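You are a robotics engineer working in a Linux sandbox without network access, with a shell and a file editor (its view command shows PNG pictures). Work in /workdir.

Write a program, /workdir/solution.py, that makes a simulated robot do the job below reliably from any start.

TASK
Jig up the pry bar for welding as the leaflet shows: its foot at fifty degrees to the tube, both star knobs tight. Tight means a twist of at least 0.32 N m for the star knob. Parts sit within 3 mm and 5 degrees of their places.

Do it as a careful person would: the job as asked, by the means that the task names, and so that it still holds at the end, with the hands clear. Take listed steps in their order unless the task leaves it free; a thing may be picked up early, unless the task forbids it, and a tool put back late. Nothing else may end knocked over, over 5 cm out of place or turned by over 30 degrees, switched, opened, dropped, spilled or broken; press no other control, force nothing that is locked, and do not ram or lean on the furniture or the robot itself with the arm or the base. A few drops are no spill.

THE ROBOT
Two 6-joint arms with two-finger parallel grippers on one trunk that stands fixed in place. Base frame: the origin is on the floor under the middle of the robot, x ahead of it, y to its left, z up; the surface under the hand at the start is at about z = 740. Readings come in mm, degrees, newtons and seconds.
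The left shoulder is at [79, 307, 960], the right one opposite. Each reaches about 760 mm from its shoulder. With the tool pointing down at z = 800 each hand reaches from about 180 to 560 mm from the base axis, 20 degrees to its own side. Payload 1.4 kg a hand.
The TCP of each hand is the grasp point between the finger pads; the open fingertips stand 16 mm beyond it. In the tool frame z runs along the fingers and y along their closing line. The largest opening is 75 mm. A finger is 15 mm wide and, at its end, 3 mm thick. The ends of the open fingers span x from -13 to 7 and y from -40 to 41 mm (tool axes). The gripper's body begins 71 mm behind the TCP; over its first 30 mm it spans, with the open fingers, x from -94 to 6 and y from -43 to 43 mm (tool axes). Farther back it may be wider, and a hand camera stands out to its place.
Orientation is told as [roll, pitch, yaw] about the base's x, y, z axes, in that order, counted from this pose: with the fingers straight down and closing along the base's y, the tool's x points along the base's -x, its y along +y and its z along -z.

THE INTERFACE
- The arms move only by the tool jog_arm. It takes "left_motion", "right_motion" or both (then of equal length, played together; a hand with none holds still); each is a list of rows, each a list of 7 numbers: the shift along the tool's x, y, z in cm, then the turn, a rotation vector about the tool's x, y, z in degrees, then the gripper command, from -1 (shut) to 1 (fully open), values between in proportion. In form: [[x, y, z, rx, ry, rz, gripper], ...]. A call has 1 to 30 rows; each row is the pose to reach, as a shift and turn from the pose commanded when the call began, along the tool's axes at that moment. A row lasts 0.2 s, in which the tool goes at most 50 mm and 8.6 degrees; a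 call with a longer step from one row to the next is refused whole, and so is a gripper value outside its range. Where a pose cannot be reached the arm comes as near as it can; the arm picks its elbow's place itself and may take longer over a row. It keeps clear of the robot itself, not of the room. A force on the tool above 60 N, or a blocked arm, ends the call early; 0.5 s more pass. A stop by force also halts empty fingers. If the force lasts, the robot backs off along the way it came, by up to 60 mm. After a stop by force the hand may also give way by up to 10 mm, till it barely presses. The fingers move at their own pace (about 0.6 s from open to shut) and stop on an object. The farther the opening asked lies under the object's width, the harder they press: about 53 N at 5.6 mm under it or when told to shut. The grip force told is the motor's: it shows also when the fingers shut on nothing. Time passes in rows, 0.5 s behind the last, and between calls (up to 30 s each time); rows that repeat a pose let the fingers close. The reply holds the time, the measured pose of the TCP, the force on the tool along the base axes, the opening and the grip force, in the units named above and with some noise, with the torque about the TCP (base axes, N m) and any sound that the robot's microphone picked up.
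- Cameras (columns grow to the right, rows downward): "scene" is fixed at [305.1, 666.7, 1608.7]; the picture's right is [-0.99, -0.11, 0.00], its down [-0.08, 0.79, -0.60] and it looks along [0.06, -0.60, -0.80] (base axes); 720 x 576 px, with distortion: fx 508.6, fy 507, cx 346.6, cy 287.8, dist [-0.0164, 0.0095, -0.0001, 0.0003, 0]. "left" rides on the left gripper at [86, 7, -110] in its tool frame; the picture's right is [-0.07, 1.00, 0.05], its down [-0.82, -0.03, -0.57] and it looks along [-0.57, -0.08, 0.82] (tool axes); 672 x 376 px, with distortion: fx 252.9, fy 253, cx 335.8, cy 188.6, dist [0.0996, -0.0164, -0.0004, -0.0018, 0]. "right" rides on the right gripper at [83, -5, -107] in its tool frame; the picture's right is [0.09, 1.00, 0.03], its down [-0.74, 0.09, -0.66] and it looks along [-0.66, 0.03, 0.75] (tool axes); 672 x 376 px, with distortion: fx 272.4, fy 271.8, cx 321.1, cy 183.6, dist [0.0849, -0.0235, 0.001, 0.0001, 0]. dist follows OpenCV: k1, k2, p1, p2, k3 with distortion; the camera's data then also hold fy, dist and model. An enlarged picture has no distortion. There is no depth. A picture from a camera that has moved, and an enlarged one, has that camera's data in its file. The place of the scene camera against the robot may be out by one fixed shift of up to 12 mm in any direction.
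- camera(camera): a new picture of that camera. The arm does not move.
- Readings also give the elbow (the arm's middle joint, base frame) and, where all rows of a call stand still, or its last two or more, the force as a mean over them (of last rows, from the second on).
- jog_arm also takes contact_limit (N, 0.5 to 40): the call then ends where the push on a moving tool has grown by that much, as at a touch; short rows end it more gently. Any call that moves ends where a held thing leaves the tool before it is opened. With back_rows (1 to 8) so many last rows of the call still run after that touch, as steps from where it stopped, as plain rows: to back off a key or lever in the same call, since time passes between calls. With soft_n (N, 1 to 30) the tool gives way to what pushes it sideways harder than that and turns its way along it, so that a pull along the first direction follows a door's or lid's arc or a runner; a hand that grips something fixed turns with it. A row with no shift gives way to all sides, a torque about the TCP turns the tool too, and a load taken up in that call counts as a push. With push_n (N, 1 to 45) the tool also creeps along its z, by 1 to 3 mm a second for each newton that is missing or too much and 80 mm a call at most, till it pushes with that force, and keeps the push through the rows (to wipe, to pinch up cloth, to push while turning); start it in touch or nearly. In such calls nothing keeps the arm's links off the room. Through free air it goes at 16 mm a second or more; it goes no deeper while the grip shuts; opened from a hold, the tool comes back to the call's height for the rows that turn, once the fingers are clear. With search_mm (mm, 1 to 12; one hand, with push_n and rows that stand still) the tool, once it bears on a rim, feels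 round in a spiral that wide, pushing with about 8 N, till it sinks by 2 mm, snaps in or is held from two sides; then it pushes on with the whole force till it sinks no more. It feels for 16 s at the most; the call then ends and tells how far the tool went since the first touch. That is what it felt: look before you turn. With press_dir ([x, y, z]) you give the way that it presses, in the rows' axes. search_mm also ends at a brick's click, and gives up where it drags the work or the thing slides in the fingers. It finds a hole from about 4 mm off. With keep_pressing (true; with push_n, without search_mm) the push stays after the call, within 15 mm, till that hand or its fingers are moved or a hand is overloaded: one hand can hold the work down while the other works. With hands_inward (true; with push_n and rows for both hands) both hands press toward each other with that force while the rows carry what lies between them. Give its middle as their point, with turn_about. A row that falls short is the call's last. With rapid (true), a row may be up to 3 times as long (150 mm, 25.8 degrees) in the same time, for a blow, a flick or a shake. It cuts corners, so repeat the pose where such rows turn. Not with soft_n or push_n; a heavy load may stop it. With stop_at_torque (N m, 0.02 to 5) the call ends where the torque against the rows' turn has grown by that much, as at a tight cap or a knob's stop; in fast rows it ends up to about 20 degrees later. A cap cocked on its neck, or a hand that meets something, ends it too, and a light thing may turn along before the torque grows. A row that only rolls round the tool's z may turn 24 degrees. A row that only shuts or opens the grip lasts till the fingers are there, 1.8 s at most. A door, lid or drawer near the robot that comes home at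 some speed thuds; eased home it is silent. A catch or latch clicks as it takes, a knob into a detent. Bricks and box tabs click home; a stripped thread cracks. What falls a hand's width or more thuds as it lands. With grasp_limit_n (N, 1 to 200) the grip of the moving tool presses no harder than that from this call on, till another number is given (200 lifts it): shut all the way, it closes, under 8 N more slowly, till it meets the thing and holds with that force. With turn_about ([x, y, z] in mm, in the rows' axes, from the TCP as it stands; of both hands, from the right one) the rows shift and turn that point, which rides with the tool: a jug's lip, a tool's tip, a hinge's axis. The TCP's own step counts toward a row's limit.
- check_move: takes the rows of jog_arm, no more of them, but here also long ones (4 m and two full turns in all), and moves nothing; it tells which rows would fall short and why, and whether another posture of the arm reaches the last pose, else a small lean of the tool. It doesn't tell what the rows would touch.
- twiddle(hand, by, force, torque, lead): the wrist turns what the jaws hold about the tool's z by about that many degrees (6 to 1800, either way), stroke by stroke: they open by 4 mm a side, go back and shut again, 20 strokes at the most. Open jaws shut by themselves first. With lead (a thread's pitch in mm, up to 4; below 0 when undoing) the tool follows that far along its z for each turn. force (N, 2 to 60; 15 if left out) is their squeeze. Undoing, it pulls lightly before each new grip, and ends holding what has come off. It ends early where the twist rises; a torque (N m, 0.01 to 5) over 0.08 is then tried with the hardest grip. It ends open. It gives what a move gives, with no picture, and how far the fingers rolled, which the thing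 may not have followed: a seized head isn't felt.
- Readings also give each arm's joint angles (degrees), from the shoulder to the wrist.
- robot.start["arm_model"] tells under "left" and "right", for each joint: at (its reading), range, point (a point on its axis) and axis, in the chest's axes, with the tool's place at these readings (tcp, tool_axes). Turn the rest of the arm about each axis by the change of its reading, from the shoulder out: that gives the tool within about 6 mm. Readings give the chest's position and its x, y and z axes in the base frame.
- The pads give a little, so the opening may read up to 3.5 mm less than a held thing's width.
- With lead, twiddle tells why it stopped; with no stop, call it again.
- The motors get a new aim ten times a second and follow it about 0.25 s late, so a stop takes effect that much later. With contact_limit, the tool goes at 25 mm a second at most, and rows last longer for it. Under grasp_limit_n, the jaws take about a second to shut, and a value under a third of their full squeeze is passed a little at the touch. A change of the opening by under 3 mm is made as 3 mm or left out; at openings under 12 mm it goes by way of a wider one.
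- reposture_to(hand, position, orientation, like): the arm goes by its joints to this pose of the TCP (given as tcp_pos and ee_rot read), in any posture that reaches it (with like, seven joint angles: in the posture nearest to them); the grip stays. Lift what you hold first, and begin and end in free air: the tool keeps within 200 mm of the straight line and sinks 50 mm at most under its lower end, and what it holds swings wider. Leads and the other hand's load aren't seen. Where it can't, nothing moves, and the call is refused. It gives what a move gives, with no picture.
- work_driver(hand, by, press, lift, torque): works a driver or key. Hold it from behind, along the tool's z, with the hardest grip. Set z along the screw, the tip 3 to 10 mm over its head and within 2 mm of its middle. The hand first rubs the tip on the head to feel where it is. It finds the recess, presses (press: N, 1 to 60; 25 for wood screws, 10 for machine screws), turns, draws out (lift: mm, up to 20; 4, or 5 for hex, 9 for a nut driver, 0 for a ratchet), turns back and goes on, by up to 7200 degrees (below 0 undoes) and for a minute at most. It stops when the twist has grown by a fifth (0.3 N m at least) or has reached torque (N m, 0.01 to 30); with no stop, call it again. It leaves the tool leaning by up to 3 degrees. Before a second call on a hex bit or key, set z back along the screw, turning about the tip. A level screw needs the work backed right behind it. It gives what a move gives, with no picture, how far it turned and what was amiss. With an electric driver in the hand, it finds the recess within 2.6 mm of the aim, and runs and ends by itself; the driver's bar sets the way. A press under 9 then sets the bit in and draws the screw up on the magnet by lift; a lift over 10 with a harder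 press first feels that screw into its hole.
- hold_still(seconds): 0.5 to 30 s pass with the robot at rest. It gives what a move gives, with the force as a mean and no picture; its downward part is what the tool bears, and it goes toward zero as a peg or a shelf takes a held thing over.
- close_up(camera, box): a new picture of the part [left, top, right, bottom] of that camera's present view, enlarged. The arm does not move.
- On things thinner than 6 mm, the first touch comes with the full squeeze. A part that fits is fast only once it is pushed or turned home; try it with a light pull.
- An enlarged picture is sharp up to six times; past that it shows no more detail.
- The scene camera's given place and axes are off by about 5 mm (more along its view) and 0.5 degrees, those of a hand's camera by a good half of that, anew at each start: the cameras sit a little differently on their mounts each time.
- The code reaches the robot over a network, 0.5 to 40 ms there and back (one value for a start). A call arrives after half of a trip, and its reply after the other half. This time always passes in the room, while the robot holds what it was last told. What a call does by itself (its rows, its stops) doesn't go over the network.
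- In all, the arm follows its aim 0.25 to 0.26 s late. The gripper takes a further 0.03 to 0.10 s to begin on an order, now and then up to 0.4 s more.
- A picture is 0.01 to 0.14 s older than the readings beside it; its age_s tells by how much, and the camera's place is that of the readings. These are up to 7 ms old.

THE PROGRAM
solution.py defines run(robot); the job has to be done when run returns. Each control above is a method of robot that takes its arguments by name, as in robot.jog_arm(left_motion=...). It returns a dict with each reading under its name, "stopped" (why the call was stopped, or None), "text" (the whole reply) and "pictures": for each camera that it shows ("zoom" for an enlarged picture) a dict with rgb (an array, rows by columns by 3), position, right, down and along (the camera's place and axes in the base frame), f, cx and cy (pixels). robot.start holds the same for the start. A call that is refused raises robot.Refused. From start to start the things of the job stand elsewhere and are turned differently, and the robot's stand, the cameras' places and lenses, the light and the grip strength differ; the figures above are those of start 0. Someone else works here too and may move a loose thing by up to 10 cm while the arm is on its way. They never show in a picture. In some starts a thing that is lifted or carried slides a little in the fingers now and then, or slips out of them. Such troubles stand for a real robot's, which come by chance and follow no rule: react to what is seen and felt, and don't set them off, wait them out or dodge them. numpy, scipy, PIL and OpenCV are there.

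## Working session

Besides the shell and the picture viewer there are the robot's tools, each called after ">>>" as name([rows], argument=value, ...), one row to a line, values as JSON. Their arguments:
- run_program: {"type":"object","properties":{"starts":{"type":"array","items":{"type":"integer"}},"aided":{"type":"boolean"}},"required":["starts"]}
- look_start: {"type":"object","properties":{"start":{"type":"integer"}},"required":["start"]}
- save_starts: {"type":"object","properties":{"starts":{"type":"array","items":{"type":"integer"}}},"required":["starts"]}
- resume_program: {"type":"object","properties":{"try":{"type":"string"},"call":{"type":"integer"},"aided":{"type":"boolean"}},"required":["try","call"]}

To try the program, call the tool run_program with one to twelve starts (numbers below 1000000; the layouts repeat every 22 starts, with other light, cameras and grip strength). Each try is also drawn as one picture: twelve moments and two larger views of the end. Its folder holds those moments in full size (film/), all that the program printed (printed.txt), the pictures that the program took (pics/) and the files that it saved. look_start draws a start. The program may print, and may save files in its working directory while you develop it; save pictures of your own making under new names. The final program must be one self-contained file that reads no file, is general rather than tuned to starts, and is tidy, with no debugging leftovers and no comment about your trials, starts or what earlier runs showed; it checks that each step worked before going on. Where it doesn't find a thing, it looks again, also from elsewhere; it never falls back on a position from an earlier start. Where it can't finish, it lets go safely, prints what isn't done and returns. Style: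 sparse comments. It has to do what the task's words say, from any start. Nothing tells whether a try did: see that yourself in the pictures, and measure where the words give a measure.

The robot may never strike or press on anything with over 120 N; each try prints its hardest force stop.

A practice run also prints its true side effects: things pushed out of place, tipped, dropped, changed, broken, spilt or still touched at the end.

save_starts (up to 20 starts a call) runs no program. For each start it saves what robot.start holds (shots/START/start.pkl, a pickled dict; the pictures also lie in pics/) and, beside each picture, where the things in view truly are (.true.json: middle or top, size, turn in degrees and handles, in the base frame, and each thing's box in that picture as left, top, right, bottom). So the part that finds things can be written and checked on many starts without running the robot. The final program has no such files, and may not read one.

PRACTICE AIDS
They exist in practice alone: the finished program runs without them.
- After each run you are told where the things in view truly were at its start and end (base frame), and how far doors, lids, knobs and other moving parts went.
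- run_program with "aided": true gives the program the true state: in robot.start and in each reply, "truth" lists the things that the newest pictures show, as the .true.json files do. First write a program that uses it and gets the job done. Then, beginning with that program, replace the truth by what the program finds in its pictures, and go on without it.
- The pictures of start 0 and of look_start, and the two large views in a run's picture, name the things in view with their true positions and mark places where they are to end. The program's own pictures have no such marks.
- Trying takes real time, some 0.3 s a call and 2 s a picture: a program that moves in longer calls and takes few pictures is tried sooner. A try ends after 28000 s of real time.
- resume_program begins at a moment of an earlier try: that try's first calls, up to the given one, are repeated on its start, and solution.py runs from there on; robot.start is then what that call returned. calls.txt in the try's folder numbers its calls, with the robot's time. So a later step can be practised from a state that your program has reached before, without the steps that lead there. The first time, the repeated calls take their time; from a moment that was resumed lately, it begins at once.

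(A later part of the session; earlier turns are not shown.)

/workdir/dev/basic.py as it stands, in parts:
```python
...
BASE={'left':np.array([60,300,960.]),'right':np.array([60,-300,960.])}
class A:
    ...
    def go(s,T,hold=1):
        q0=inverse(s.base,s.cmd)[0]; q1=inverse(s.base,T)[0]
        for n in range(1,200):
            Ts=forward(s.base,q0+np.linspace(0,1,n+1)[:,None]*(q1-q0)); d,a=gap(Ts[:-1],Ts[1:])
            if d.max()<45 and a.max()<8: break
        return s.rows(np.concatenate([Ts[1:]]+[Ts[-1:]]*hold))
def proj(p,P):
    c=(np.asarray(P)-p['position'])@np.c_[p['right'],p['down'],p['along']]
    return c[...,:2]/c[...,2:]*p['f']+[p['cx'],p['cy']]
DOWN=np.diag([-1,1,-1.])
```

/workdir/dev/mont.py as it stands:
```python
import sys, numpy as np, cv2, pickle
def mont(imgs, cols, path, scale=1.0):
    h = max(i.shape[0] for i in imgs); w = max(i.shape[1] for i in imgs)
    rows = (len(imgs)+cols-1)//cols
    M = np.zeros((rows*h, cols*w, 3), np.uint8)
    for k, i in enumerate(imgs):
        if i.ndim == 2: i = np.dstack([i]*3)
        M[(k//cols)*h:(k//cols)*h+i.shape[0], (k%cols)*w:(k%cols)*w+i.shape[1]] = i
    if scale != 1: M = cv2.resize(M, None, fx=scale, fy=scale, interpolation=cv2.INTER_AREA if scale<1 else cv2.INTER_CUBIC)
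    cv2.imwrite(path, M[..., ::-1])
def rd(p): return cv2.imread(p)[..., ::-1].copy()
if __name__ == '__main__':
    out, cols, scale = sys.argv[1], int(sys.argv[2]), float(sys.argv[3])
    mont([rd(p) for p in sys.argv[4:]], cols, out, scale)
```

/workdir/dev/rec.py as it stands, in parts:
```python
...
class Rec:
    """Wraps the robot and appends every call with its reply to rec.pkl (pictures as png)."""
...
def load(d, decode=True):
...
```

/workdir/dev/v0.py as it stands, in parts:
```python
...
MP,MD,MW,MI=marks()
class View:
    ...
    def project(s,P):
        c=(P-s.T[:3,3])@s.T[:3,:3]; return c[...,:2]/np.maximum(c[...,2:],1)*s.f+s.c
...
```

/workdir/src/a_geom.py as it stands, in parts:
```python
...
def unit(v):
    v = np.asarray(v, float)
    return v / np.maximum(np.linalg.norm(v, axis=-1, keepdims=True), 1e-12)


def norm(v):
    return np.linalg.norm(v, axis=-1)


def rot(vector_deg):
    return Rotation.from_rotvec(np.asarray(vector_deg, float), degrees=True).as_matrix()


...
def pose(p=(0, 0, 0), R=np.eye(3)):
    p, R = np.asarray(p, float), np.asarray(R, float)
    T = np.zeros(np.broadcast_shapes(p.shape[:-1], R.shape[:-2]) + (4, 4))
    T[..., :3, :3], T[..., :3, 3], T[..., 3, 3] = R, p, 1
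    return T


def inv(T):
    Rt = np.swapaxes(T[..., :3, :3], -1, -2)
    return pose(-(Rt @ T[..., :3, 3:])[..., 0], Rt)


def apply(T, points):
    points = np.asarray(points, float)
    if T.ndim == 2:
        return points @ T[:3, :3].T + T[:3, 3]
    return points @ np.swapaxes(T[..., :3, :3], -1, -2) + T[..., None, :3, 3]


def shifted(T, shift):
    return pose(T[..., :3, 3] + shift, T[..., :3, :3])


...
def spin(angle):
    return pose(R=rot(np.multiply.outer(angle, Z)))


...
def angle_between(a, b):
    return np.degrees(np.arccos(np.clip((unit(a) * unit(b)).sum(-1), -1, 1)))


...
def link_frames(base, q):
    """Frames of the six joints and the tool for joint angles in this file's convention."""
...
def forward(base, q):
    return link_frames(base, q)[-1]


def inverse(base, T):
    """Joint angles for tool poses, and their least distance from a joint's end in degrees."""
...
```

```bash
cd /workdir && cat > dev/cal0.py <<'EOF'
from v0 import *
import pickle
from scipy.optimize import least_squares
np.set_printoptions(precision=2,suppress=True,linewidth=200)
def grav(base,q):
    F=link_frames(base,q); ms=[(1,[0,0,132],1.4),(2,[-50,0,125],1.0),(3,[-50,0,60],.45),(4,[0,0,5],.4),(5,[0,0,80],.6)]
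    tau=np.zeros(q.shape)
    for j in range(6):
        for k,c,m in ms:
            if k>=j: tau[:,j]+=(np.cross(apply(F[k],[c])[:,0]-F[j][:,:3,3],[0,0,-9.81*m/1000])*(F[j][:,:3,:3]@[Z,Y,Y,Y,X,Z][j])).sum(1)
    return tau
SIG=dict(off=[3]*6,cam=[3]*3+[.4]*3,comp=[1e-3,.3,.3,1,1,1],gain=[2]*6,base=[5]*3+[1]*3,f=[1,3,3],lash=[.5]*6,dirn=[.5]*6,sin=[1]*12,tool=[5]*3+[2]*3)
def solve(d,keys,verbose=False):
    TP,sc,O=pickle.load(open(d+'/cal.pkl','rb'))
    data={}
    for side in BASE:
        o=[x for x in O if x['side']==side]; Tt=np.array([x['Tt'] for x in o]); q=inverse(BASE[side],Tt)[0]
        C=inv(Tt)@np.array([x['cam'] for x in o]); C=pose(C[:,:3,3].mean(0),Rotation.from_matrix(C[:,:3,:3]).mean().as_matrix())
        q=inverse(BASE[side],np.array([x['cam'] for x in o])@inv(C))[0]
        data[side]=(o,q,C,grav(BASE[side],q),np.sign(np.diff(q,axis=0,prepend=q[:1])),[np.array([x['obs'][i] for x in o]) for i in range(3)])
    sig=np.concatenate([[.5,.5,5,.4,.2]]+[SIG[k] for k in keys]*2)
    def unpack(x):
        x=x*sig; i=5; P={}
        for side in BASE:
            P[side]={k:np.zeros(len(v)) for k,v in SIG.items()}
            for k in keys: P[side][k]=x[i:i+len(SIG[k])]; i+=len(SIG[k])
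        return shifted(TP,x[:3])@spin(x[3]),sc*(1+x[4]/100),P
    def cams(side,p):
        o,q,C,tau,dr,_=data[side]; r=np.radians(q)
        qq=q+p['off']+p['comp']*tau+p['gain']/100*(q-q.mean(0))+p['lash']*np.tanh(tau/.03)+p['dirn']*dr+p['sin'][:6]*np.sin(r)+p['sin'][6:]*np.cos(r)
        return pose(BASE[side]+p['base'][:3],rot(p['base'][3:]))@forward(np.zeros(3),qq)@pose(p['tool'][:3],rot(p['tool'][3:]))@C@pose(p['cam'][:3],rot(p['cam'][3:]))
    def px(side,p,Cs,T,s):
        o,_,_,_,_,(u,n,w)=data[side]; c=apply(inv(Cs)@T,MP*s)
        return ((c[...,:2]/c[...,2:]*o[0]['f']*(1+p['f'][0]/100)+o[0]['c']+p['f'][1:]-u)*n).sum(-1)*(w>.6)
    def res(x):
        T,s,P=unpack(x); return np.concatenate([px(side,P[side],cams(side,P[side]),T,s)[data[side][5][2]>.6] for side in BASE]+[x*2])
    r=least_squares(res,np.zeros(len(sig)),loss='soft_l1',max_nfev=25); T,s,P=unpack(r.x); out=[]
    for side in BASE:
        Cs=cams(side,P[side]); C=data[side][2]; Tt=Cs@inv(C); e0=px(side,P[side],Cs,T,s)
        J=np.stack([(px(side,P[side],Tt@pose(e[:3],rot(e[3:]))@C,T,s)-e0)/.01 for e in np.eye(6)*.01],-1)
        E=np.array([np.linalg.lstsq(j,-e,rcond=None)[0] for j,e in zip(J,e0)]); out.append(1.48*np.median(np.abs(E),0))
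    print(d[-7:],'+'.join(keys),'rms %.3f'%np.sqrt(np.mean(np.minimum(r.fun**2,9))),*out,'dz %.1f ds %.2f'%((r.x*sig)[2],(r.x*sig)[4]))
    if verbose:
        for side in BASE: print('   ',side,*[f'{k}{P[side][k]}' for k in keys])
    return T,s,P,{side:cams(side,P[side]) for side in BASE},data
if __name__=='__main__':
  for d in sys.argv[1:]:
    for keys,vb in ((['off','cam'],0),(['off','cam','comp'],1),(['off','cam','comp','f'],0),(['off','cam','comp','dirn','lash'],0),(['off','cam','comp','gain'],0),(['off','cam','comp','base'],0),(['off','cam','comp','f','dirn','lash','gain','base'],1)): solve(d,keys,vb)
EOF
time python3 dev/cal0.py runs/006_start*
```

```text
_start0 off+cam rms 0.723 [1.35 1.92 1.73 0.33 0.42 0.33] [1.   1.87 0.92 0.53 0.31 0.26] dz 1.1 ds 0.22
_start0 off+cam+comp rms 0.672 [1.76 1.39 1.71 0.37 0.49 0.19] [1.26 2.2  0.96 0.53 0.38 0.21] dz 4.0 ds -0.37
    left off[-2.48 -1.18 -0.36 -2.94  0.97 -3.52] cam[ 0.85 -0.84  2.58 -0.1   0.31  0.06] comp[-0.    0.09  0.1   0.2   0.55  0.  ]
    right off[-2.6  -1.1   2.06  2.58  0.72 -0.52] cam[ 1.5   1.91 -6.86  0.11  0.04 -0.04] comp[-0.    0.07 -0.15  0.42  0.95  0.  ]
_start0 off+cam+comp+f rms 0.671 [1.77 1.36 1.68 0.36 0.5  0.19] [1.37 2.21 0.89 0.53 0.38 0.2 ] dz 4.1 ds -0.38
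_start0 off+cam+comp+dirn+lash rms 0.587 [1.7  1.36 1.4  0.31 0.41 0.18] [1.16 1.75 0.8  0.46 0.26 0.18] dz 2.9 ds -0.38
_start0 off+cam+comp+gain rms 0.651 [1.78 1.59 1.46 0.37 0.53 0.19] [1.24 2.5  0.92 0.59 0.35 0.22] dz 3.1 ds -0.84
_start0 off+cam+comp+base rms 0.629 [0.98 1.06 1.36 0.22 0.3  0.15] [0.8  0.66 0.46 0.11 0.1  0.11] dz 1.0 ds 0.13
_start0 off+cam+comp+f+dirn+lash+gain+base rms 0.535 [0.96 1.18 0.84 0.18 0.29 0.08] [0.68 0.6  0.38 0.11 0.12 0.05] dz 0.4 ds 0.07
    left off[-0.01  1.16 -0.34 -3.79  0.96 -3.66] cam[ 0.45 -2.95  4.14 -0.21  0.26  0.08] comp[ 0.   -0.02  0.05  0.42 -1.1  -0.  ] f[ 0.07 -0.55  0.45] dirn[-0.08 -0.01  0.01 -0.02 -0.1  -0.02] lash[ 0.    0.03 -0.01  0.17  0.17  0.  ] gain[-0.03  0.68 -0.16 -0.2  -1.27 -0.08] base[-14.08   6.73   2.18  -0.21  -0.79  -0.  ]
    right off[ 0.08 -0.87  1.25  2.31  0.73 -0.42] cam[ 1.64  0.92 -6.7  -0.07  0.01 -0.06] comp[-0.    0.13 -0.13  0.74 -2.65 -0.  ] f[ 0.25 -0.19  1.25] dirn[-0.12 -0.03 -0.   -0.01 -0.07 -0.  ] lash[ 0.   -0.02  0.03  0.04  0.12 -0.  ] gain[-0.01 -0.59  0.58  0.7  -2.59 -0.09] base[11.94  1.65 -3.39 -0.16 -0.58  0.01]
start13 off+cam rms 0.772 [1.07 1.92 0.76 0.31 0.28 0.17] [2.52 2.22 1.18 0.78 0.66 0.38] dz 5.8 ds 0.36
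start13 off+cam+comp rms 0.738 [0.68 0.95 0.82 0.23 0.26 0.13] [2.81 2.4  1.31 0.8  0.73 0.38] dz 6.1 ds 0.07
    left off[-0.67 -0.81 -0.99  0.89  0.9   2.37] cam[ 2.11 -0.27  2.31  0.13  0.13  0.05] comp[-0.    0.05  0.25  0.01  0.21  0.  ]
    right off[-1.43  0.36 -0.8   3.7  -1.14 -1.73] cam[ 1.16 -0.86 -3.49 -0.27  0.05 -0.05] comp[ 0.    0.02  0.1  -0.12 -0.09  0.  ]
start13 off+cam+comp+f rms 0.734 [0.63 1.06 1.12 0.26 0.21 0.09] [2.76 2.25 1.4  0.79 0.73 0.37] dz 5.4 ds 0.13
start13 off+cam+comp+dirn+lash rms 0.671 [0.57 0.98 1.08 0.2  0.24 0.15] [2.77 2.47 1.52 0.81 0.83 0.35] dz 6.3 ds -0.19
start13 off+cam+comp+gain rms 0.714 [0.82 0.79 0.76 0.22 0.25 0.1 ] [2.46 1.99 1.06 0.55 0.55 0.32] dz 3.6 ds 0.40
start13 off+cam+comp+base rms 0.643 [0.73 0.71 0.69 0.1  0.09 0.14] [0.77 0.76 1.09 0.15 0.22 0.12] dz 4.6 ds 0.10
start13 off+cam+comp+f+dirn+lash+gain+base rms 0.538 [0.49 0.63 0.91 0.13 0.14 0.12] [0.62 0.67 1.05 0.17 0.16 0.11] dz 2.0 ds 0.34
    left off[ 0.18 -0.2  -0.14  0.12  0.84  2.19] cam[ 2.06 -2.27  6.22  0.47  0.16  0.06] comp[-0.    0.09  0.08  0.48  1.14  0.  ] f[-0.39  0.16 -1.71] dirn[-0.07 -0.03 -0.   -0.01 -0.08 -0.02] lash[-0.   -0.01 -0.    0.13  0.03  0.  ] gain[ 0.26 -0.57  0.28  0.27  0.27 -0.01] base[ 1.68  0.73  0.46 -0.11 -0.67  0.02]
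    right off[-0.38 -0.01  0.54  2.37 -1.18 -1.47] cam[ 0.59 -2.29  0.06 -0.15  0.04 -0.04] comp[-0.    0.13 -0.08  0.9  -1.38  0.  ] f[-0.37 -0.31 -0.48] dirn[-0.07 -0.03 -0.   -0.01 -0.1  -0.06] lash[ 0.   -0.    0.01  0.04  0.1   0.  ] gain[ 0.23 -0.55  0.74  1.18 -1.23 -0.07] base[11.27 -1.35 -3.48 -0.   -1.28 -0.04]
_start9 off+cam rms 0.905 [0.71 2.58 0.85 0.45 0.28 0.21] [1.53 3.28 1.53 0.95 0.65 0.27] dz 3.0 ds 0.70
_start9 off+cam+comp rms 0.847 [0.82 2.09 1.19 0.44 0.28 0.2 ] [1.45 2.81 1.47 0.76 0.59 0.25] dz 2.2 ds 0.48
    left off[-0.65  0.27 -1.11  2.41 -1.38 -0.47] cam[-0.68  1.71  0.83  0.14  0.04  0.07] comp[-0.    0.02  0.27 -0.22 -0.19  0.  ]
    right off[ 0.37  1.81 -0.29  3.71  3.03  0.76] cam[-0.72 -3.02 -5.78 -0.17 -0.21 -0.07] comp[ 0.   -0.03 -0.14  0.65 -0.26  0.  ]
_start9 off+cam+comp+f rms 0.844 [0.73 2.21 1.15 0.39 0.24 0.2 ] [1.39 2.8  1.44 0.81 0.58 0.23] dz 2.2 ds 0.48
_start9 off+cam+comp+dirn+lash rms 0.771 [0.64 1.82 1.16 0.43 0.3  0.16] [1.83 2.62 1.37 0.82 0.54 0.3 ] dz 3.7 ds 0.19
_start9 off+cam+comp+gain rms 0.836 [0.86 1.29 1.27 0.37 0.27 0.21] [1.72 2.3  0.92 0.75 0.57 0.25] dz 3.7 ds 0.56
_start9 off+cam+comp+base rms 0.773 [0.79 0.94 0.63 0.15 0.08 0.17] [1.28 1.1  1.06 0.17 0.28 0.19] dz 1.5 ds 0.56
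_start9 off+cam+comp+f+dirn+lash+gain+base rms 0.662 [0.57 0.8  0.79 0.13 0.12 0.09] [1.06 1.11 0.73 0.2  0.23 0.13] dz 3.1 ds 0.58
    left off[-0.65  0.31 -0.62  2.38 -1.38 -0.65] cam[-1.51 -0.    3.3   0.25  0.04  0.09] comp[ 0.    0.16  0.04  0.41  0.05 -0.  ] f[ 0.15 -0.56  0.08] dirn[-0.06 -0.02 -0.02 -0.05 -0.09 -0.1 ] lash[ 0.    0.01 -0.02  0.1   0.09  0.  ] gain[ 0.2  -1.32  0.58  0.39 -0.38  0.06] base[ 8.27  2.42 -0.14 -0.26 -1.22 -0.07]
    right off[0.52 1.67 0.38 3.86 2.81 1.07] cam[-1.44 -4.49 -2.09  0.1  -0.14 -0.02] comp[-0.   -0.05 -0.24  0.62  0.64  0.  ] f[-0.36 -0.37 -1.48] dirn[-0.07 -0.04 -0.01  0.   -0.01 -0.03] lash[-0.    0.03  0.01  0.04  0.17 -0.  ] gain[ 0.28  0.05 -0.45 -0.79  0.77 -0.14] base[10.63  0.2  -2.59 -0.43 -0.9   0.05]
real	1m5.365s
user	1m58.091s
sys	0m0.789s
```

```bash
cd /workdir && export OMP_NUM_THREADS=1 && cat > dev/marks0.py <<'EOF'
from v0 import *
import pickle,glob
np.set_printoptions(precision=2,suppress=True,linewidth=200)
MN=np.cross(MD,Z)
for d in sorted(glob.glob('runs/006_*')):
    TP,sc,O=pickle.load(open(d+'/cal.pkl','rb')); O=[o for o in O if o['score']>170]
    off=np.zeros(len(MP))
    for it in range(8):
        num=np.zeros(len(MP)); den=np.zeros(len(MP))+1e-6; ee=[]
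        for o in O:
            u,n,w=o['obs']; w=w>.6
            def px(T,P):
                c=apply(inv(o['cam'])@T,P*sc); return ((c[:,:2]/c[:,2:]*o['f']+o['c']-u)*n).sum(1)*w
            P=MP+MN*off[:,None]; e=px(o['T'],P)
            J=np.stack([(px(o['T']@pose(x[:3],rot(x[3:])),P)-e)/.01 for x in np.eye(6)*.01],1)
            ww=1/(1+(e/.5)**2); x=np.linalg.lstsq(J*ww[:,None],-e*ww,rcond=None)[0]; o['T']=o['T']@pose(x[:3],rot(x[3:])); e=px(o['T'],P)
            g=(px(o['T'],P+MN*.01)-e)/.01; num+=-g*e*ww**2; den+=g*g*ww**2; ee.append(e[w])
        off+=num/den
    print(d,'mad px',1.48*np.median(np.abs(np.concatenate(ee))))
    s=''
    for i in range(MI.max()+1):
        k=MI==i
        if i in (6,7,8):
            dirs=np.round(MD[k],3); _,idx=np.unique(dirs,axis=0,return_index=True)
            s+=f'\n  lines{i} '+' '.join(str(np.polyval(np.polyfit(np.linspace(0,1,m.sum()),off[k][m],1 if m.sum()>5 else 0),[0,1])) for m in [(dirs==dirs[j]).all(1) for j in sorted(idx)])+('\n' if i==8 else '')
        else: s+=' '+str(np.linalg.lstsq(np.c_[MN[k,:2],np.ones(k.sum())],off[k],rcond=None)[0])
    print(s)
EOF
python3 dev/marks0.py
```

```text
runs/006_start0 mad px 0.17549964731169665
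 [-0.25 -0.04 -0.13] [-0.13 -1.19 -0.01] [ 0.03 -0.27 -0.22] [ 0.06 -0.19 -0.17] [ 0.18 -0.17 -0.39] [ 0.3  -0.15 -0.36]
  lines6 [-0.19 -0.02] [-0.01 -0.06] [0.21 0.41]
  lines7 [-0.26  0.12] [0.76 0.76] [ 0.06 -0.09] [-0.09  0.15] [-0.12 -0.12] [0.08 0.08]
  lines8 [-0.66 -0.61] [-0.12  0.1 ] [ 0.24 -0.01] [ 0.02 -0.15]
 [-0.13  0.23 -0.68] [-0.13  0.24 -0.83] [-0.36  0.85 -1.25] [-0.11  0.32 -0.68] [-0.1   0.29 -0.83] [-0.12  0.58 -0.75] [-0.25  0.48 -0.75]
runs/006_start13 mad px 0.16794016863847241
 [-0.39  0.12 -0.  ] [-0.06 -0.12 -0.25] [-0.   -0.11  0.  ] [0.21 0.11 0.1 ] [ 0.28  0.2  -0.34] [ 0.31  0.19 -0.36]
  lines6 [0.18 0.26] [0.14 0.1 ] [0.09 0.14]
  lines7 [-0.3  -0.06] [0.76 0.76] [-0.16  0.22] [0.08 0.15] [0.1 0.1] [0.24 0.24]
  lines8 [0.06 0.19] [ 0.09 -0.06] [-0.41  0.01] [ 0.02 -0.15]
 [-0.14 -0.47 -0.84] [ 0.03 -0.38 -0.99] [-0.02 -0.2  -0.7 ] [ 0.03 -0.41 -0.63] [ 0.08 -0.31 -0.79] [-0.   -0.12 -0.43] [ 0.02 -0.19 -0.5 ]
runs/006_start9 mad px 0.16105851325342538
 [-0.42  0.12 -0.  ] [-0.13 -0.33 -0.2 ] [-0.   -0.12  0.05] [0.19 0.09 0.13] [ 0.22  0.2  -0.27] [ 0.28  0.19 -0.27]
  lines6 [0.17 0.25] [0.19 0.19] [0.11 0.16]
  lines7 [-0.28 -0.07] [0.43 0.43] [-0.09  0.21] [0.04 0.18] [0.05 0.05] [0.13 0.13]
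  lines8 [0.02 0.18] [ 0.06 -0.06] [-0.35  0.03] [ 0.   -0.19]
 [ 0.28 -0.42 -0.93] [ 0.2  -0.48 -0.88] [ 0.2  -0.18 -0.42] [ 0.34 -0.43 -0.78] [ 0.19 -0.37 -0.75] [ 0.06 -0.21 -0.44] [ 0.13 -0.24 -0.47]
```

```bash
cd /workdir
cat > solution.py <<'EOF'
import sys; sys.path.insert(0,'/workdir/dev')
from basic import *
from rec import Rec
def run(robot):
    robot=Rec(robot); rng=np.random.default_rng(1)
    TR=robot.start['truth']; pl=[t for t in TR if t['name']=='jig plate'][0]; z0=pl['foot_top_z'][0]
    sc=robot.start['pictures']['scene']; arms={s:A(robot,s) for s in BASE}
    Cs={s:inv(arms[s].cmd)@pose(p['position'],np.c_[p['right'],p['down'],p['along']]) for s in BASE for p in [robot.start['pictures'][s]]}
    def park(s): arms[s].go(forward(BASE[s],[80 if s=='left' else -80,-20,110,85,0,0]))
    for s in BASE: park(s)
    for t in TR:
        if 'board' in t['name']: continue
        c=np.array(t['centre']); u=proj(sc,c); h=max(t['size'])*.55*sc['f']/norm(c-sc['position'])
        robot.close_up(camera='scene',box=[u[0]-h*1.25,u[1]-h,u[0]+h*1.25,u[1]+h])
    for t in TR:
        if 'board' in t['name'] or 'plate' in t['name']: continue
        c=np.array(t['centre']); side='left' if c[1]>150 else 'right'; a=arms[side]; C=Cs[side]; p=robot.start['pictures'][side]
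        for want in (8,55):
            N=40000; R=rot(np.c_[rng.uniform(-50,50,(N,2)),np.zeros(N)])@rot(np.c_[np.zeros((N,2)),rng.uniform(-130,130,N)])@DOWN
            loc=apply(C,unit([0,-.33,1])*rng.uniform(200,330,(N,1))); T=pose(c-(R@loc[...,None])[...,0],R)
            ok=(inverse(a.base,T)[1]>5)&(T[:,2,3]>z0+95)&(angle_between(R[:,:,2],-Z)<40)
            cost=np.abs(angle_between((T@C)[:,:3,3]-c,Z)-want)+norm(loc)/20+1e4*~ok
            if cost.min()>1e3: continue
            i=cost.argmin(); a.go(T[i]); h=max(t['size'])*.6*p['f']/norm(loc[i]-C[:3,3])+22; u=np.array([p['cx'],p['cy']-.33*p['f']])
            robot.close_up(camera=side,box=[max(0,u[0]-h*1.6),max(0,u[1]-h*.9),min(672,u[0]+h*1.6),u[1]+h*.9])
EOF
```

```text
(no output)
```

>>> run_program(starts=[13,2], aided=true)

```text
start 13: the program ran to its end; ended at 116 s after 73 calls; force stops 0; side effects: none; picture: runs/007_start13/film.png
truly, at the start (base frame, mm): jig plate middle [497.0, 126.0, 783.0], turned -77.0 degrees; stop pin middle [414.0, -140.0, 769.0], turned -176.0 degrees; stop pin middle [701.0, -190.0, 764.0], turned 168.0 degrees; stop pin middle [547.0, -87.0, 752.0], turned 159.0 degrees; tube saddle middle [491.0, -146.0, 767.0], turned 176.0 degrees; clamp strap middle [605.0, -212.0, 778.0], turned -91.0 degrees; tube saddle middle [577.0, -149.0, 767.0], turned 89.0 degrees; clamp strap middle [667.0, -318.0, 753.0], turned 5.0 degrees; copper chill block middle [654.0, -150.0, 761.0], turned 73.0 degrees; angle block middle [491.0, -258.0, 766.0], turned -91.0 degrees; handle tube middle [431.0, 498.0, 772.0], turned 31.0 degrees; steel sleeve middle [482.0, 391.0, 771.0], turned 43.0 degrees; forged bar foot middle [329.0, 373.0, 776.0], turned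 179.0 degrees; star knob middle [464.0, 456.0, 765.0], turned 102.0 degrees; star knob middle [541.0, 446.0, 765.0], turned 73.0 degrees; jig parts board middle [533.0, -210.0, 768.0], turned -91.0 degrees
truly, at the end (base frame, mm): jig plate middle [497.0, 126.0, 783.0], turned -77.0 degrees; stop pin middle [414.0, -140.0, 769.0], turned -176.0 degrees; stop pin middle [701.0, -190.0, 764.0], turned 168.0 degrees; stop pin middle [547.0, -87.0, 752.0], turned 159.0 degrees; tube saddle middle [491.0, -146.0, 767.0], turned 176.0 degrees; clamp strap middle [607.0, -196.0, 778.0], turned -114.0 degrees; tube saddle middle [577.0, -148.0, 767.0], turned 89.0 degrees; clamp strap middle [667.0, -318.0, 753.0], turned 5.0 degrees; copper chill block middle [654.0, -150.0, 761.0], turned 73.0 degrees; angle block middle [491.0, -258.0, 766.0], turned -91.0 degrees; handle tube middle [431.0, 498.0, 772.0], turned 31.0 degrees; steel sleeve middle [482.0, 391.0, 771.0], turned 43.0 degrees; forged bar foot middle [329.0, 373.0, 776.0], turned 179.0 degrees; star knob middle [464.0, 456.0, 765.0], turned 102.0 degrees; star knob middle [541.0, 446.0, 765.0], turned 73.0 degrees; bar parts board middle [421.0, 457.0, 755.0], turned -83.0 degrees

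start 2: the program ran to its end; ended at 112 s after 68 calls; force stops 0; side effects: none; picture: runs/007_start2/film.png
truly, at the start (base frame, mm): jig plate middle [406.0, 227.0, 780.0], turned -88.0 degrees; stop pin middle [392.0, -165.0, 766.0], turned 83.0 degrees; stop pin middle [336.0, -236.0, 761.0], turned -1.0 degrees; stop pin middle [304.0, -84.0, 761.0], turned 147.0 degrees; tube saddle middle [487.0, 15.0, 753.0], turned -87.0 degrees; clamp strap middle [585.0, -125.0, 775.0], turned -89.0 degrees; tube saddle middle [556.0, -62.0, 765.0], turned 85.0 degrees; clamp strap middle [637.0, -169.0, 754.0], turned -96.0 degrees; angle block middle [440.0, -268.0, 755.0], turned 172.0 degrees; handle tube middle [320.0, 619.0, 772.0], turned 14.0 degrees; steel sleeve middle [350.0, 505.0, 767.0], turned -70.0 degrees; forged bar foot middle [273.0, 492.0, 772.0], turned -37.0 degrees; star knob middle [408.0, 515.0, 761.0], turned -43.0 degrees; star knob middle [438.0, 578.0, 761.0], turned 38.0 degrees; bar parts board middle [355.0, 560.0, 751.0], turned -80.0 degrees; jig parts board middle [513.0, -125.0, 765.0], turned -89.0 degrees
truly, at the end (base frame, mm): jig plate middle [406.0, 227.0, 780.0], turned -88.0 degrees; stop pin middle [392.0, -165.0, 766.0], turned 83.0 degrees; stop pin middle [336.0, -236.0, 761.0], turned -1.0 degrees; stop pin middle [304.0, -84.0, 761.0], turned 147.0 degrees; tube saddle middle [487.0, 15.0, 753.0], turned -87.0 degrees; clamp strap middle [585.0, -125.0, 775.0], turned -89.0 degrees; tube saddle middle [556.0, -62.0, 765.0], turned 85.0 degrees; clamp strap middle [637.0, -169.0, 754.0], turned -96.0 degrees; angle block middle [440.0, -268.0, 755.0], turned 172.0 degrees; handle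 tube middle [320.0, 619.0, 772.0], turned 14.0 degrees; steel sleeve middle [350.0, 505.0, 767.0], turned -70.0 degrees; forged bar foot middle [273.0, 492.0, 772.0], turned -37.0 degrees; star knob middle [408.0, 515.0, 761.0], turned -43.0 degrees; star knob middle [438.0, 578.0, 761.0], turned 38.0 degrees; bar parts board middle [355.0, 560.0, 751.0], turned -80.0 degrees; jig parts board middle [513.0, -125.0, 765.0], turned -89.0 degrees
```

```bash
cd /workdir && python3 - <<'EOF'
import sys; sys.path.insert(0,'dev')
from mont import *; from rec import *
for s,o in ((13,'m1'),(2,'m2')):
    L=load(f'runs/007_start{s}')
    h=[(i,r['pictures']['zoom']['rgb']) for i,(n,k,r) in enumerate(L) if n=='close_up' and k['camera']!='scene']
    ims=[]
    for i,x in h:
        x=x[:,100:572].copy(); cv2.putText(x,str(i),(5,30),0,1,(255,255,255),2); ims.append(x)
    mont(ims,6,f'pics/{o}.png',0.6)
EOF
```

```text
(no output)
```

View /workdir/pics/m1.png

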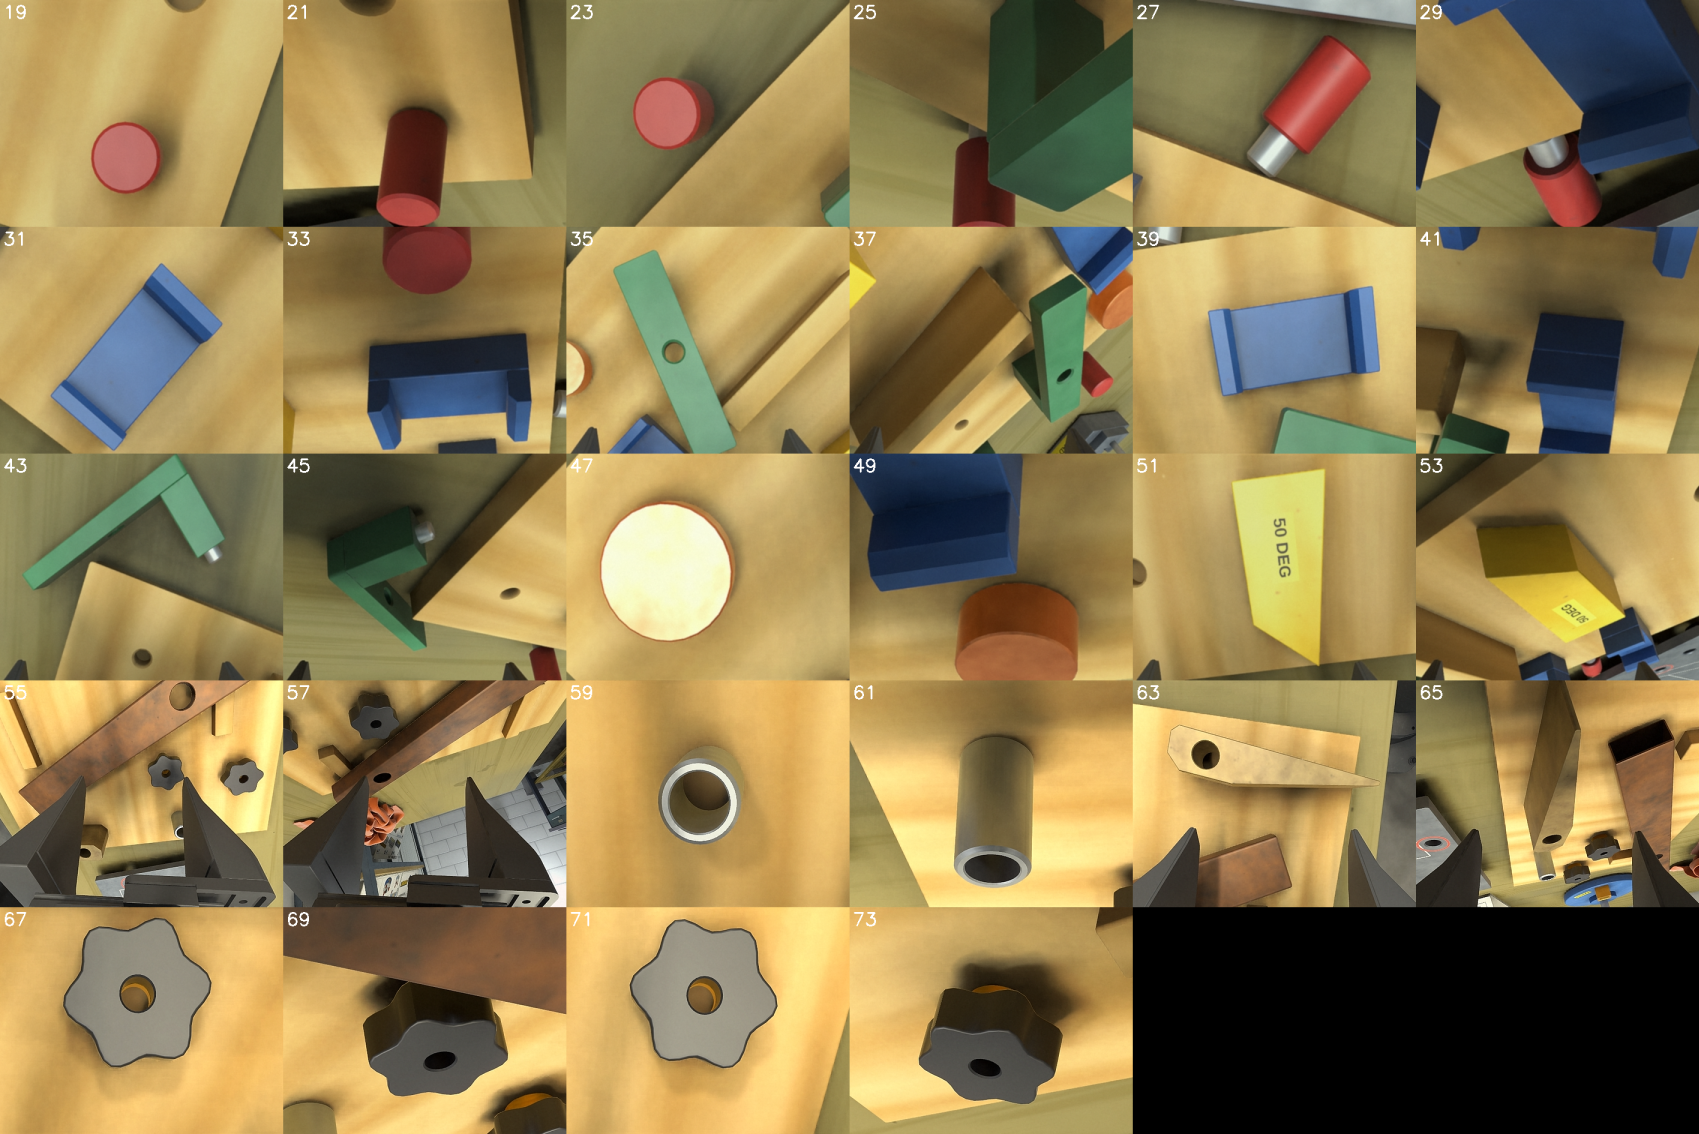

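View /workdir/pics/m2.png

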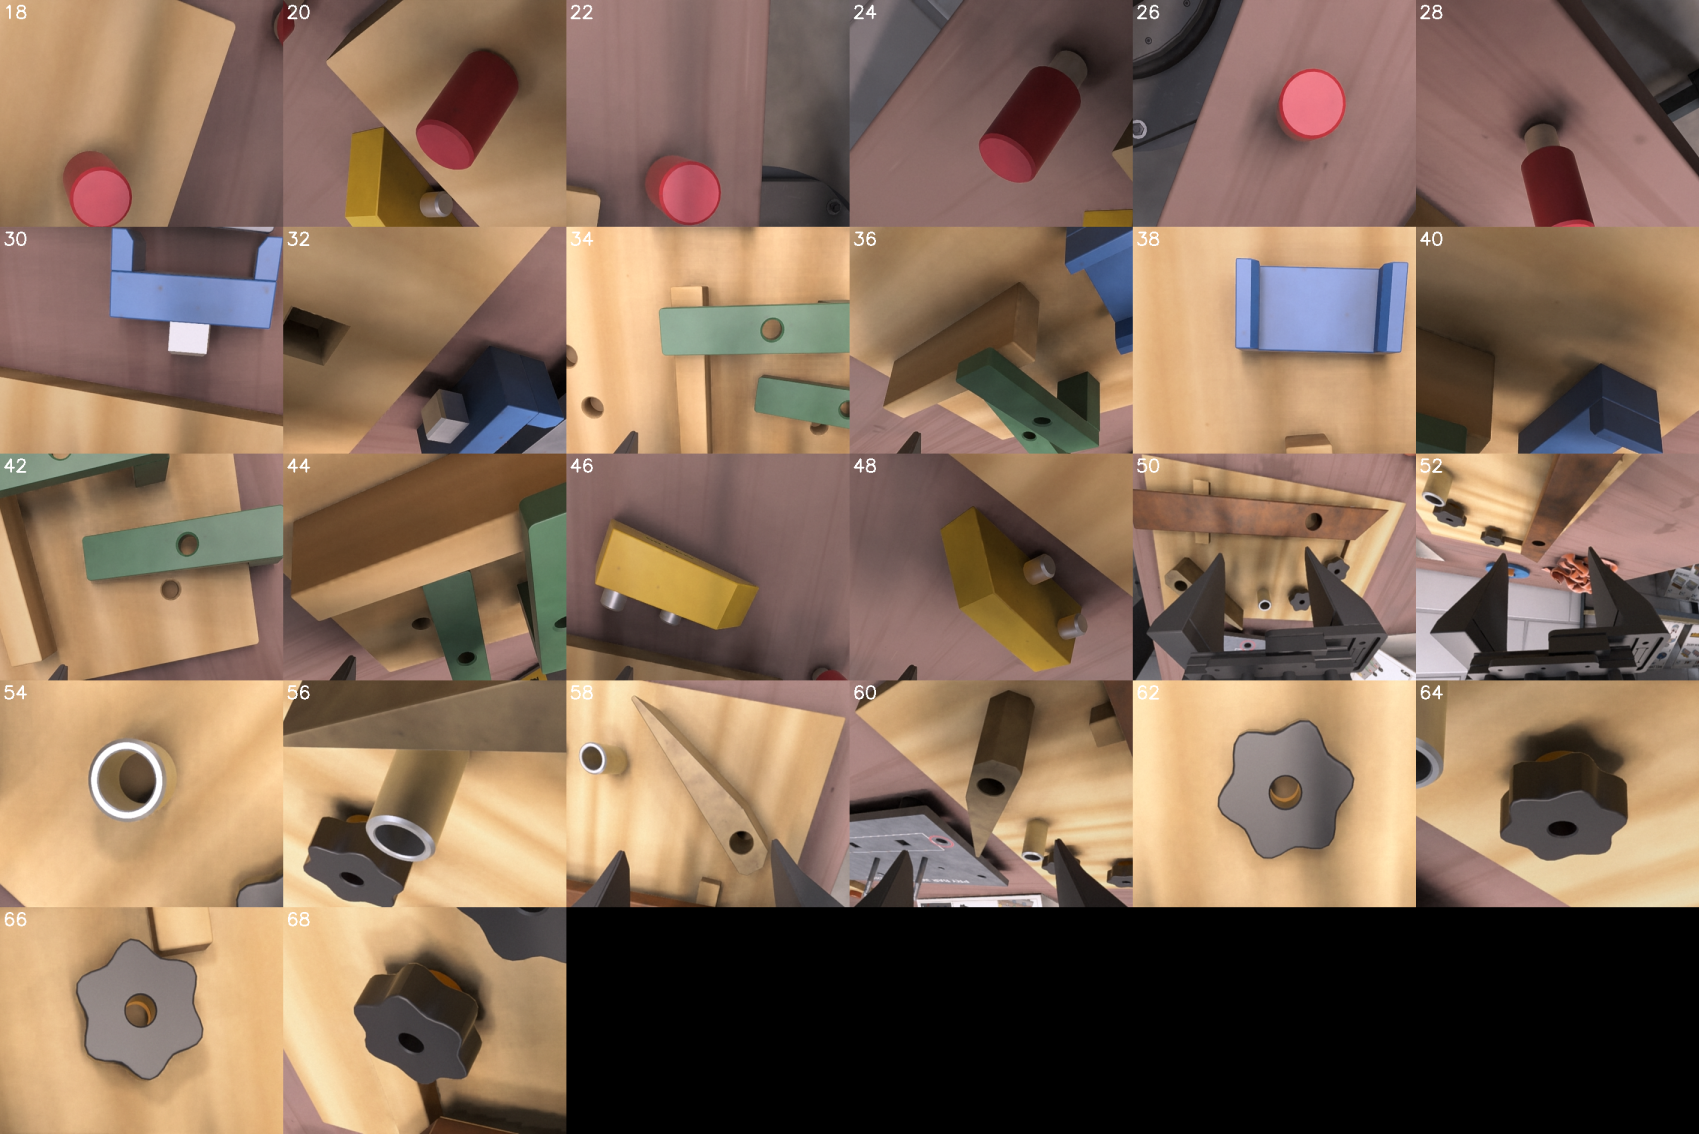

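```bash
cd /workdir
cat > solution.py <<'EOF'
import sys; sys.path.insert(0,'/workdir/dev')
from basic import *
from rec import Rec
import pickle
def run(robot):
    robot=Rec(robot); rng=np.random.default_rng(1)
    sc=robot.start['pictures']['scene']; a=A(robot,'left'); out=[]
    off=np.array([-0.65,-0.3,-0.62,2.8,-1.38,-0.65])
    for axis,g in ((Y,1),(X,1),(X,-.467),(X,-1),(unit([0,.0,1]),1)):
        N=200000; P=np.array([450,150,1050])+rng.uniform(-1,1,(N,3))*[120,200,130]; P[:,2]+=50; R=Rotation.random(N,random_state=1).as_matrix()
        d=unit(sc['position']-P); cur=R@axis; R=rot(unit(np.cross(cur,d))*angle_between(cur,d)[:,None])@R
        T=pose(P,R); q,m=inverse(a.base,T); i=m.argmax()
        if m[i]<3: continue
        a.g=g; r=a.go(forward(a.base,q[i]-off),5)
        for c,hh in (([-10,0,-110],170),([-25,0,-35],70)):
            u=proj(sc,apply(T[i],c)); h=hh*sc['f']/norm(P[i]-sc['position'])
            p=robot.close_up(camera='scene',box=[max(0,u[0]-h*1.25),max(0,u[1]-h),min(720,u[0]+h*1.25),min(576,u[1]+h)])['pictures']['zoom']
            out.append((axis,r['left_width'],T[i],p))
        robot.close_up(camera='left',box=[186,60,486,228])
    pickle.dump(out,open('g.pkl','wb'))
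EOF
```

```text
(no output)
```

>>> run_program(starts=[9])

```text
start 9: the program ran to its end; ended at 14 s after 16 calls; force stops 0; side effects: none; picture: runs/008_start9/film.png
truly, at the start (base frame, mm): jig plate middle [517.0, 119.0, 771.0], turned -89.0 degrees; stop pin middle [424.0, -126.0, 752.0], turned 26.0 degrees; stop pin middle [483.0, -119.0, 752.0], turned 115.0 degrees; stop pin middle [524.0, -125.0, 752.0], turned -140.0 degrees; tube saddle middle [469.0, -192.0, 755.0], turned 95.0 degrees; clamp strap middle [608.0, -282.0, 752.0], turned -27.0 degrees; tube saddle middle [556.0, -185.0, 755.0], turned -79.0 degrees; clamp strap middle [565.0, -324.0, 767.0], turned -176.0 degrees; copper chill block middle [633.0, -178.0, 749.0], turned -72.0 degrees; angle block middle [348.0, -311.0, 748.0], turned 95.0 degrees; handle tube middle [518.0, 531.0, 765.0], turned 167.0 degrees; steel sleeve middle [582.0, 395.0, 759.0], turned 96.0 degrees; forged bar foot middle [429.0, 397.0, 764.0], turned -3.0 degrees; star knob middle [564.0, 431.0, 753.0], turned 37.0 degrees; star knob middle [648.0, 435.0, 753.0], turned -87.0 degrees; bar parts board middle [522.0, 452.0, 743.0], turned -98.0 degrees
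truly, at the end (base frame, mm): jig plate middle [517.0, 119.0, 771.0], turned -89.0 degrees; stop pin middle [424.0, -126.0, 752.0], turned 26.0 degrees; stop pin middle [483.0, -119.0, 752.0], turned 115.0 degrees; stop pin middle [524.0, -125.0, 752.0], turned -140.0 degrees; tube saddle middle [469.0, -192.0, 755.0], turned 95.0 degrees; clamp strap middle [608.0, -282.0, 752.0], turned -27.0 degrees; tube saddle middle [556.0, -185.0, 755.0], turned -79.0 degrees; clamp strap middle [565.0, -324.0, 767.0], turned -176.0 degrees; copper chill block middle [633.0, -178.0, 749.0], turned -72.0 degrees; angle block middle [348.0, -311.0, 748.0], turned 95.0 degrees; handle tube middle [518.0, 531.0, 765.0], turned 167.0 degrees; steel sleeve middle [582.0, 395.0, 759.0], turned 96.0 degrees; forged bar foot middle [429.0, 397.0, 764.0], turned -3.0 degrees; star knob middle [564.0, 431.0, 753.0], turned 37.0 degrees; star knob middle [648.0, 435.0, 753.0], turned -87.0 degrees; bar parts board middle [522.0, 452.0, 743.0], turned -98.0 degrees
```

```bash
cd /workdir && cat > dev/grip0.py <<'EOF'
from v0 import *
import pickle
O=pickle.load(open('runs/008_start9/g.pkl','rb')); ims=[]
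print([(o[0],o[1]) for o in O])
for i in (0,2,1,3):
    axis,w,T,p=O[i]; v=View(p); a=X if axis[1] else Y; big=i%2==0
    k=2.5 if big else 5.5; n=800; m=800 if big else 660
    a0=(-170 if big else -115) if axis[1] else -n/k/2; z0=-285 if big else -95
    A_,B_=np.meshgrid(a0+np.arange(n)/k,z0+np.arange(m)/k)
    P=A_[...,None]*a+B_[...,None]*Z+(axis*40 if axis[1] and not big else 0)
    im=cv2.remap(v.rgb,v.project(apply(T,P)).astype(np.float32),None,cv2.INTER_CUBIC); im=(255*(im/255)**.6).astype(np.uint8); g=im.copy()
    st=20 if big else 10
    for t in range(-300,300,st):
        x=int((t-a0)*k); y=int((t-z0)*k); cv2.line(g,(x,0),(x,m),(0,255,255),1); cv2.line(g,(0,y),(n,y),(0,255,255),1)
    im=cv2.addWeighted(im,.75,g,.25,0)
    for t in range(-300,300,st):
        cv2.putText(im,str(t),(int((t-a0)*k)-14,12),0,.42,(255,0,0),1); cv2.putText(im,str(t),(0,int((t-z0)*k)+4),0,.42,(255,0,0),1)
    ims.append(im)
cv2.imwrite('pics/m1.png',np.vstack([np.hstack(ims[:2]),np.hstack(ims[2:])])[...,::-1])
EOF
python3 dev/grip0.py
```

```text
[(array([0., 1., 0.]), 75.1), (array([0., 1., 0.]), 75.1), (array([1., 0., 0.]), 75.1), (array([1., 0., 0.]), 75.1), (array([1., 0., 0.]), 20.0), (array([1., 0., 0.]), 20.0), (array([1., 0., 0.]), 0.0), (array([1., 0., 0.]), 0.0)]
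```

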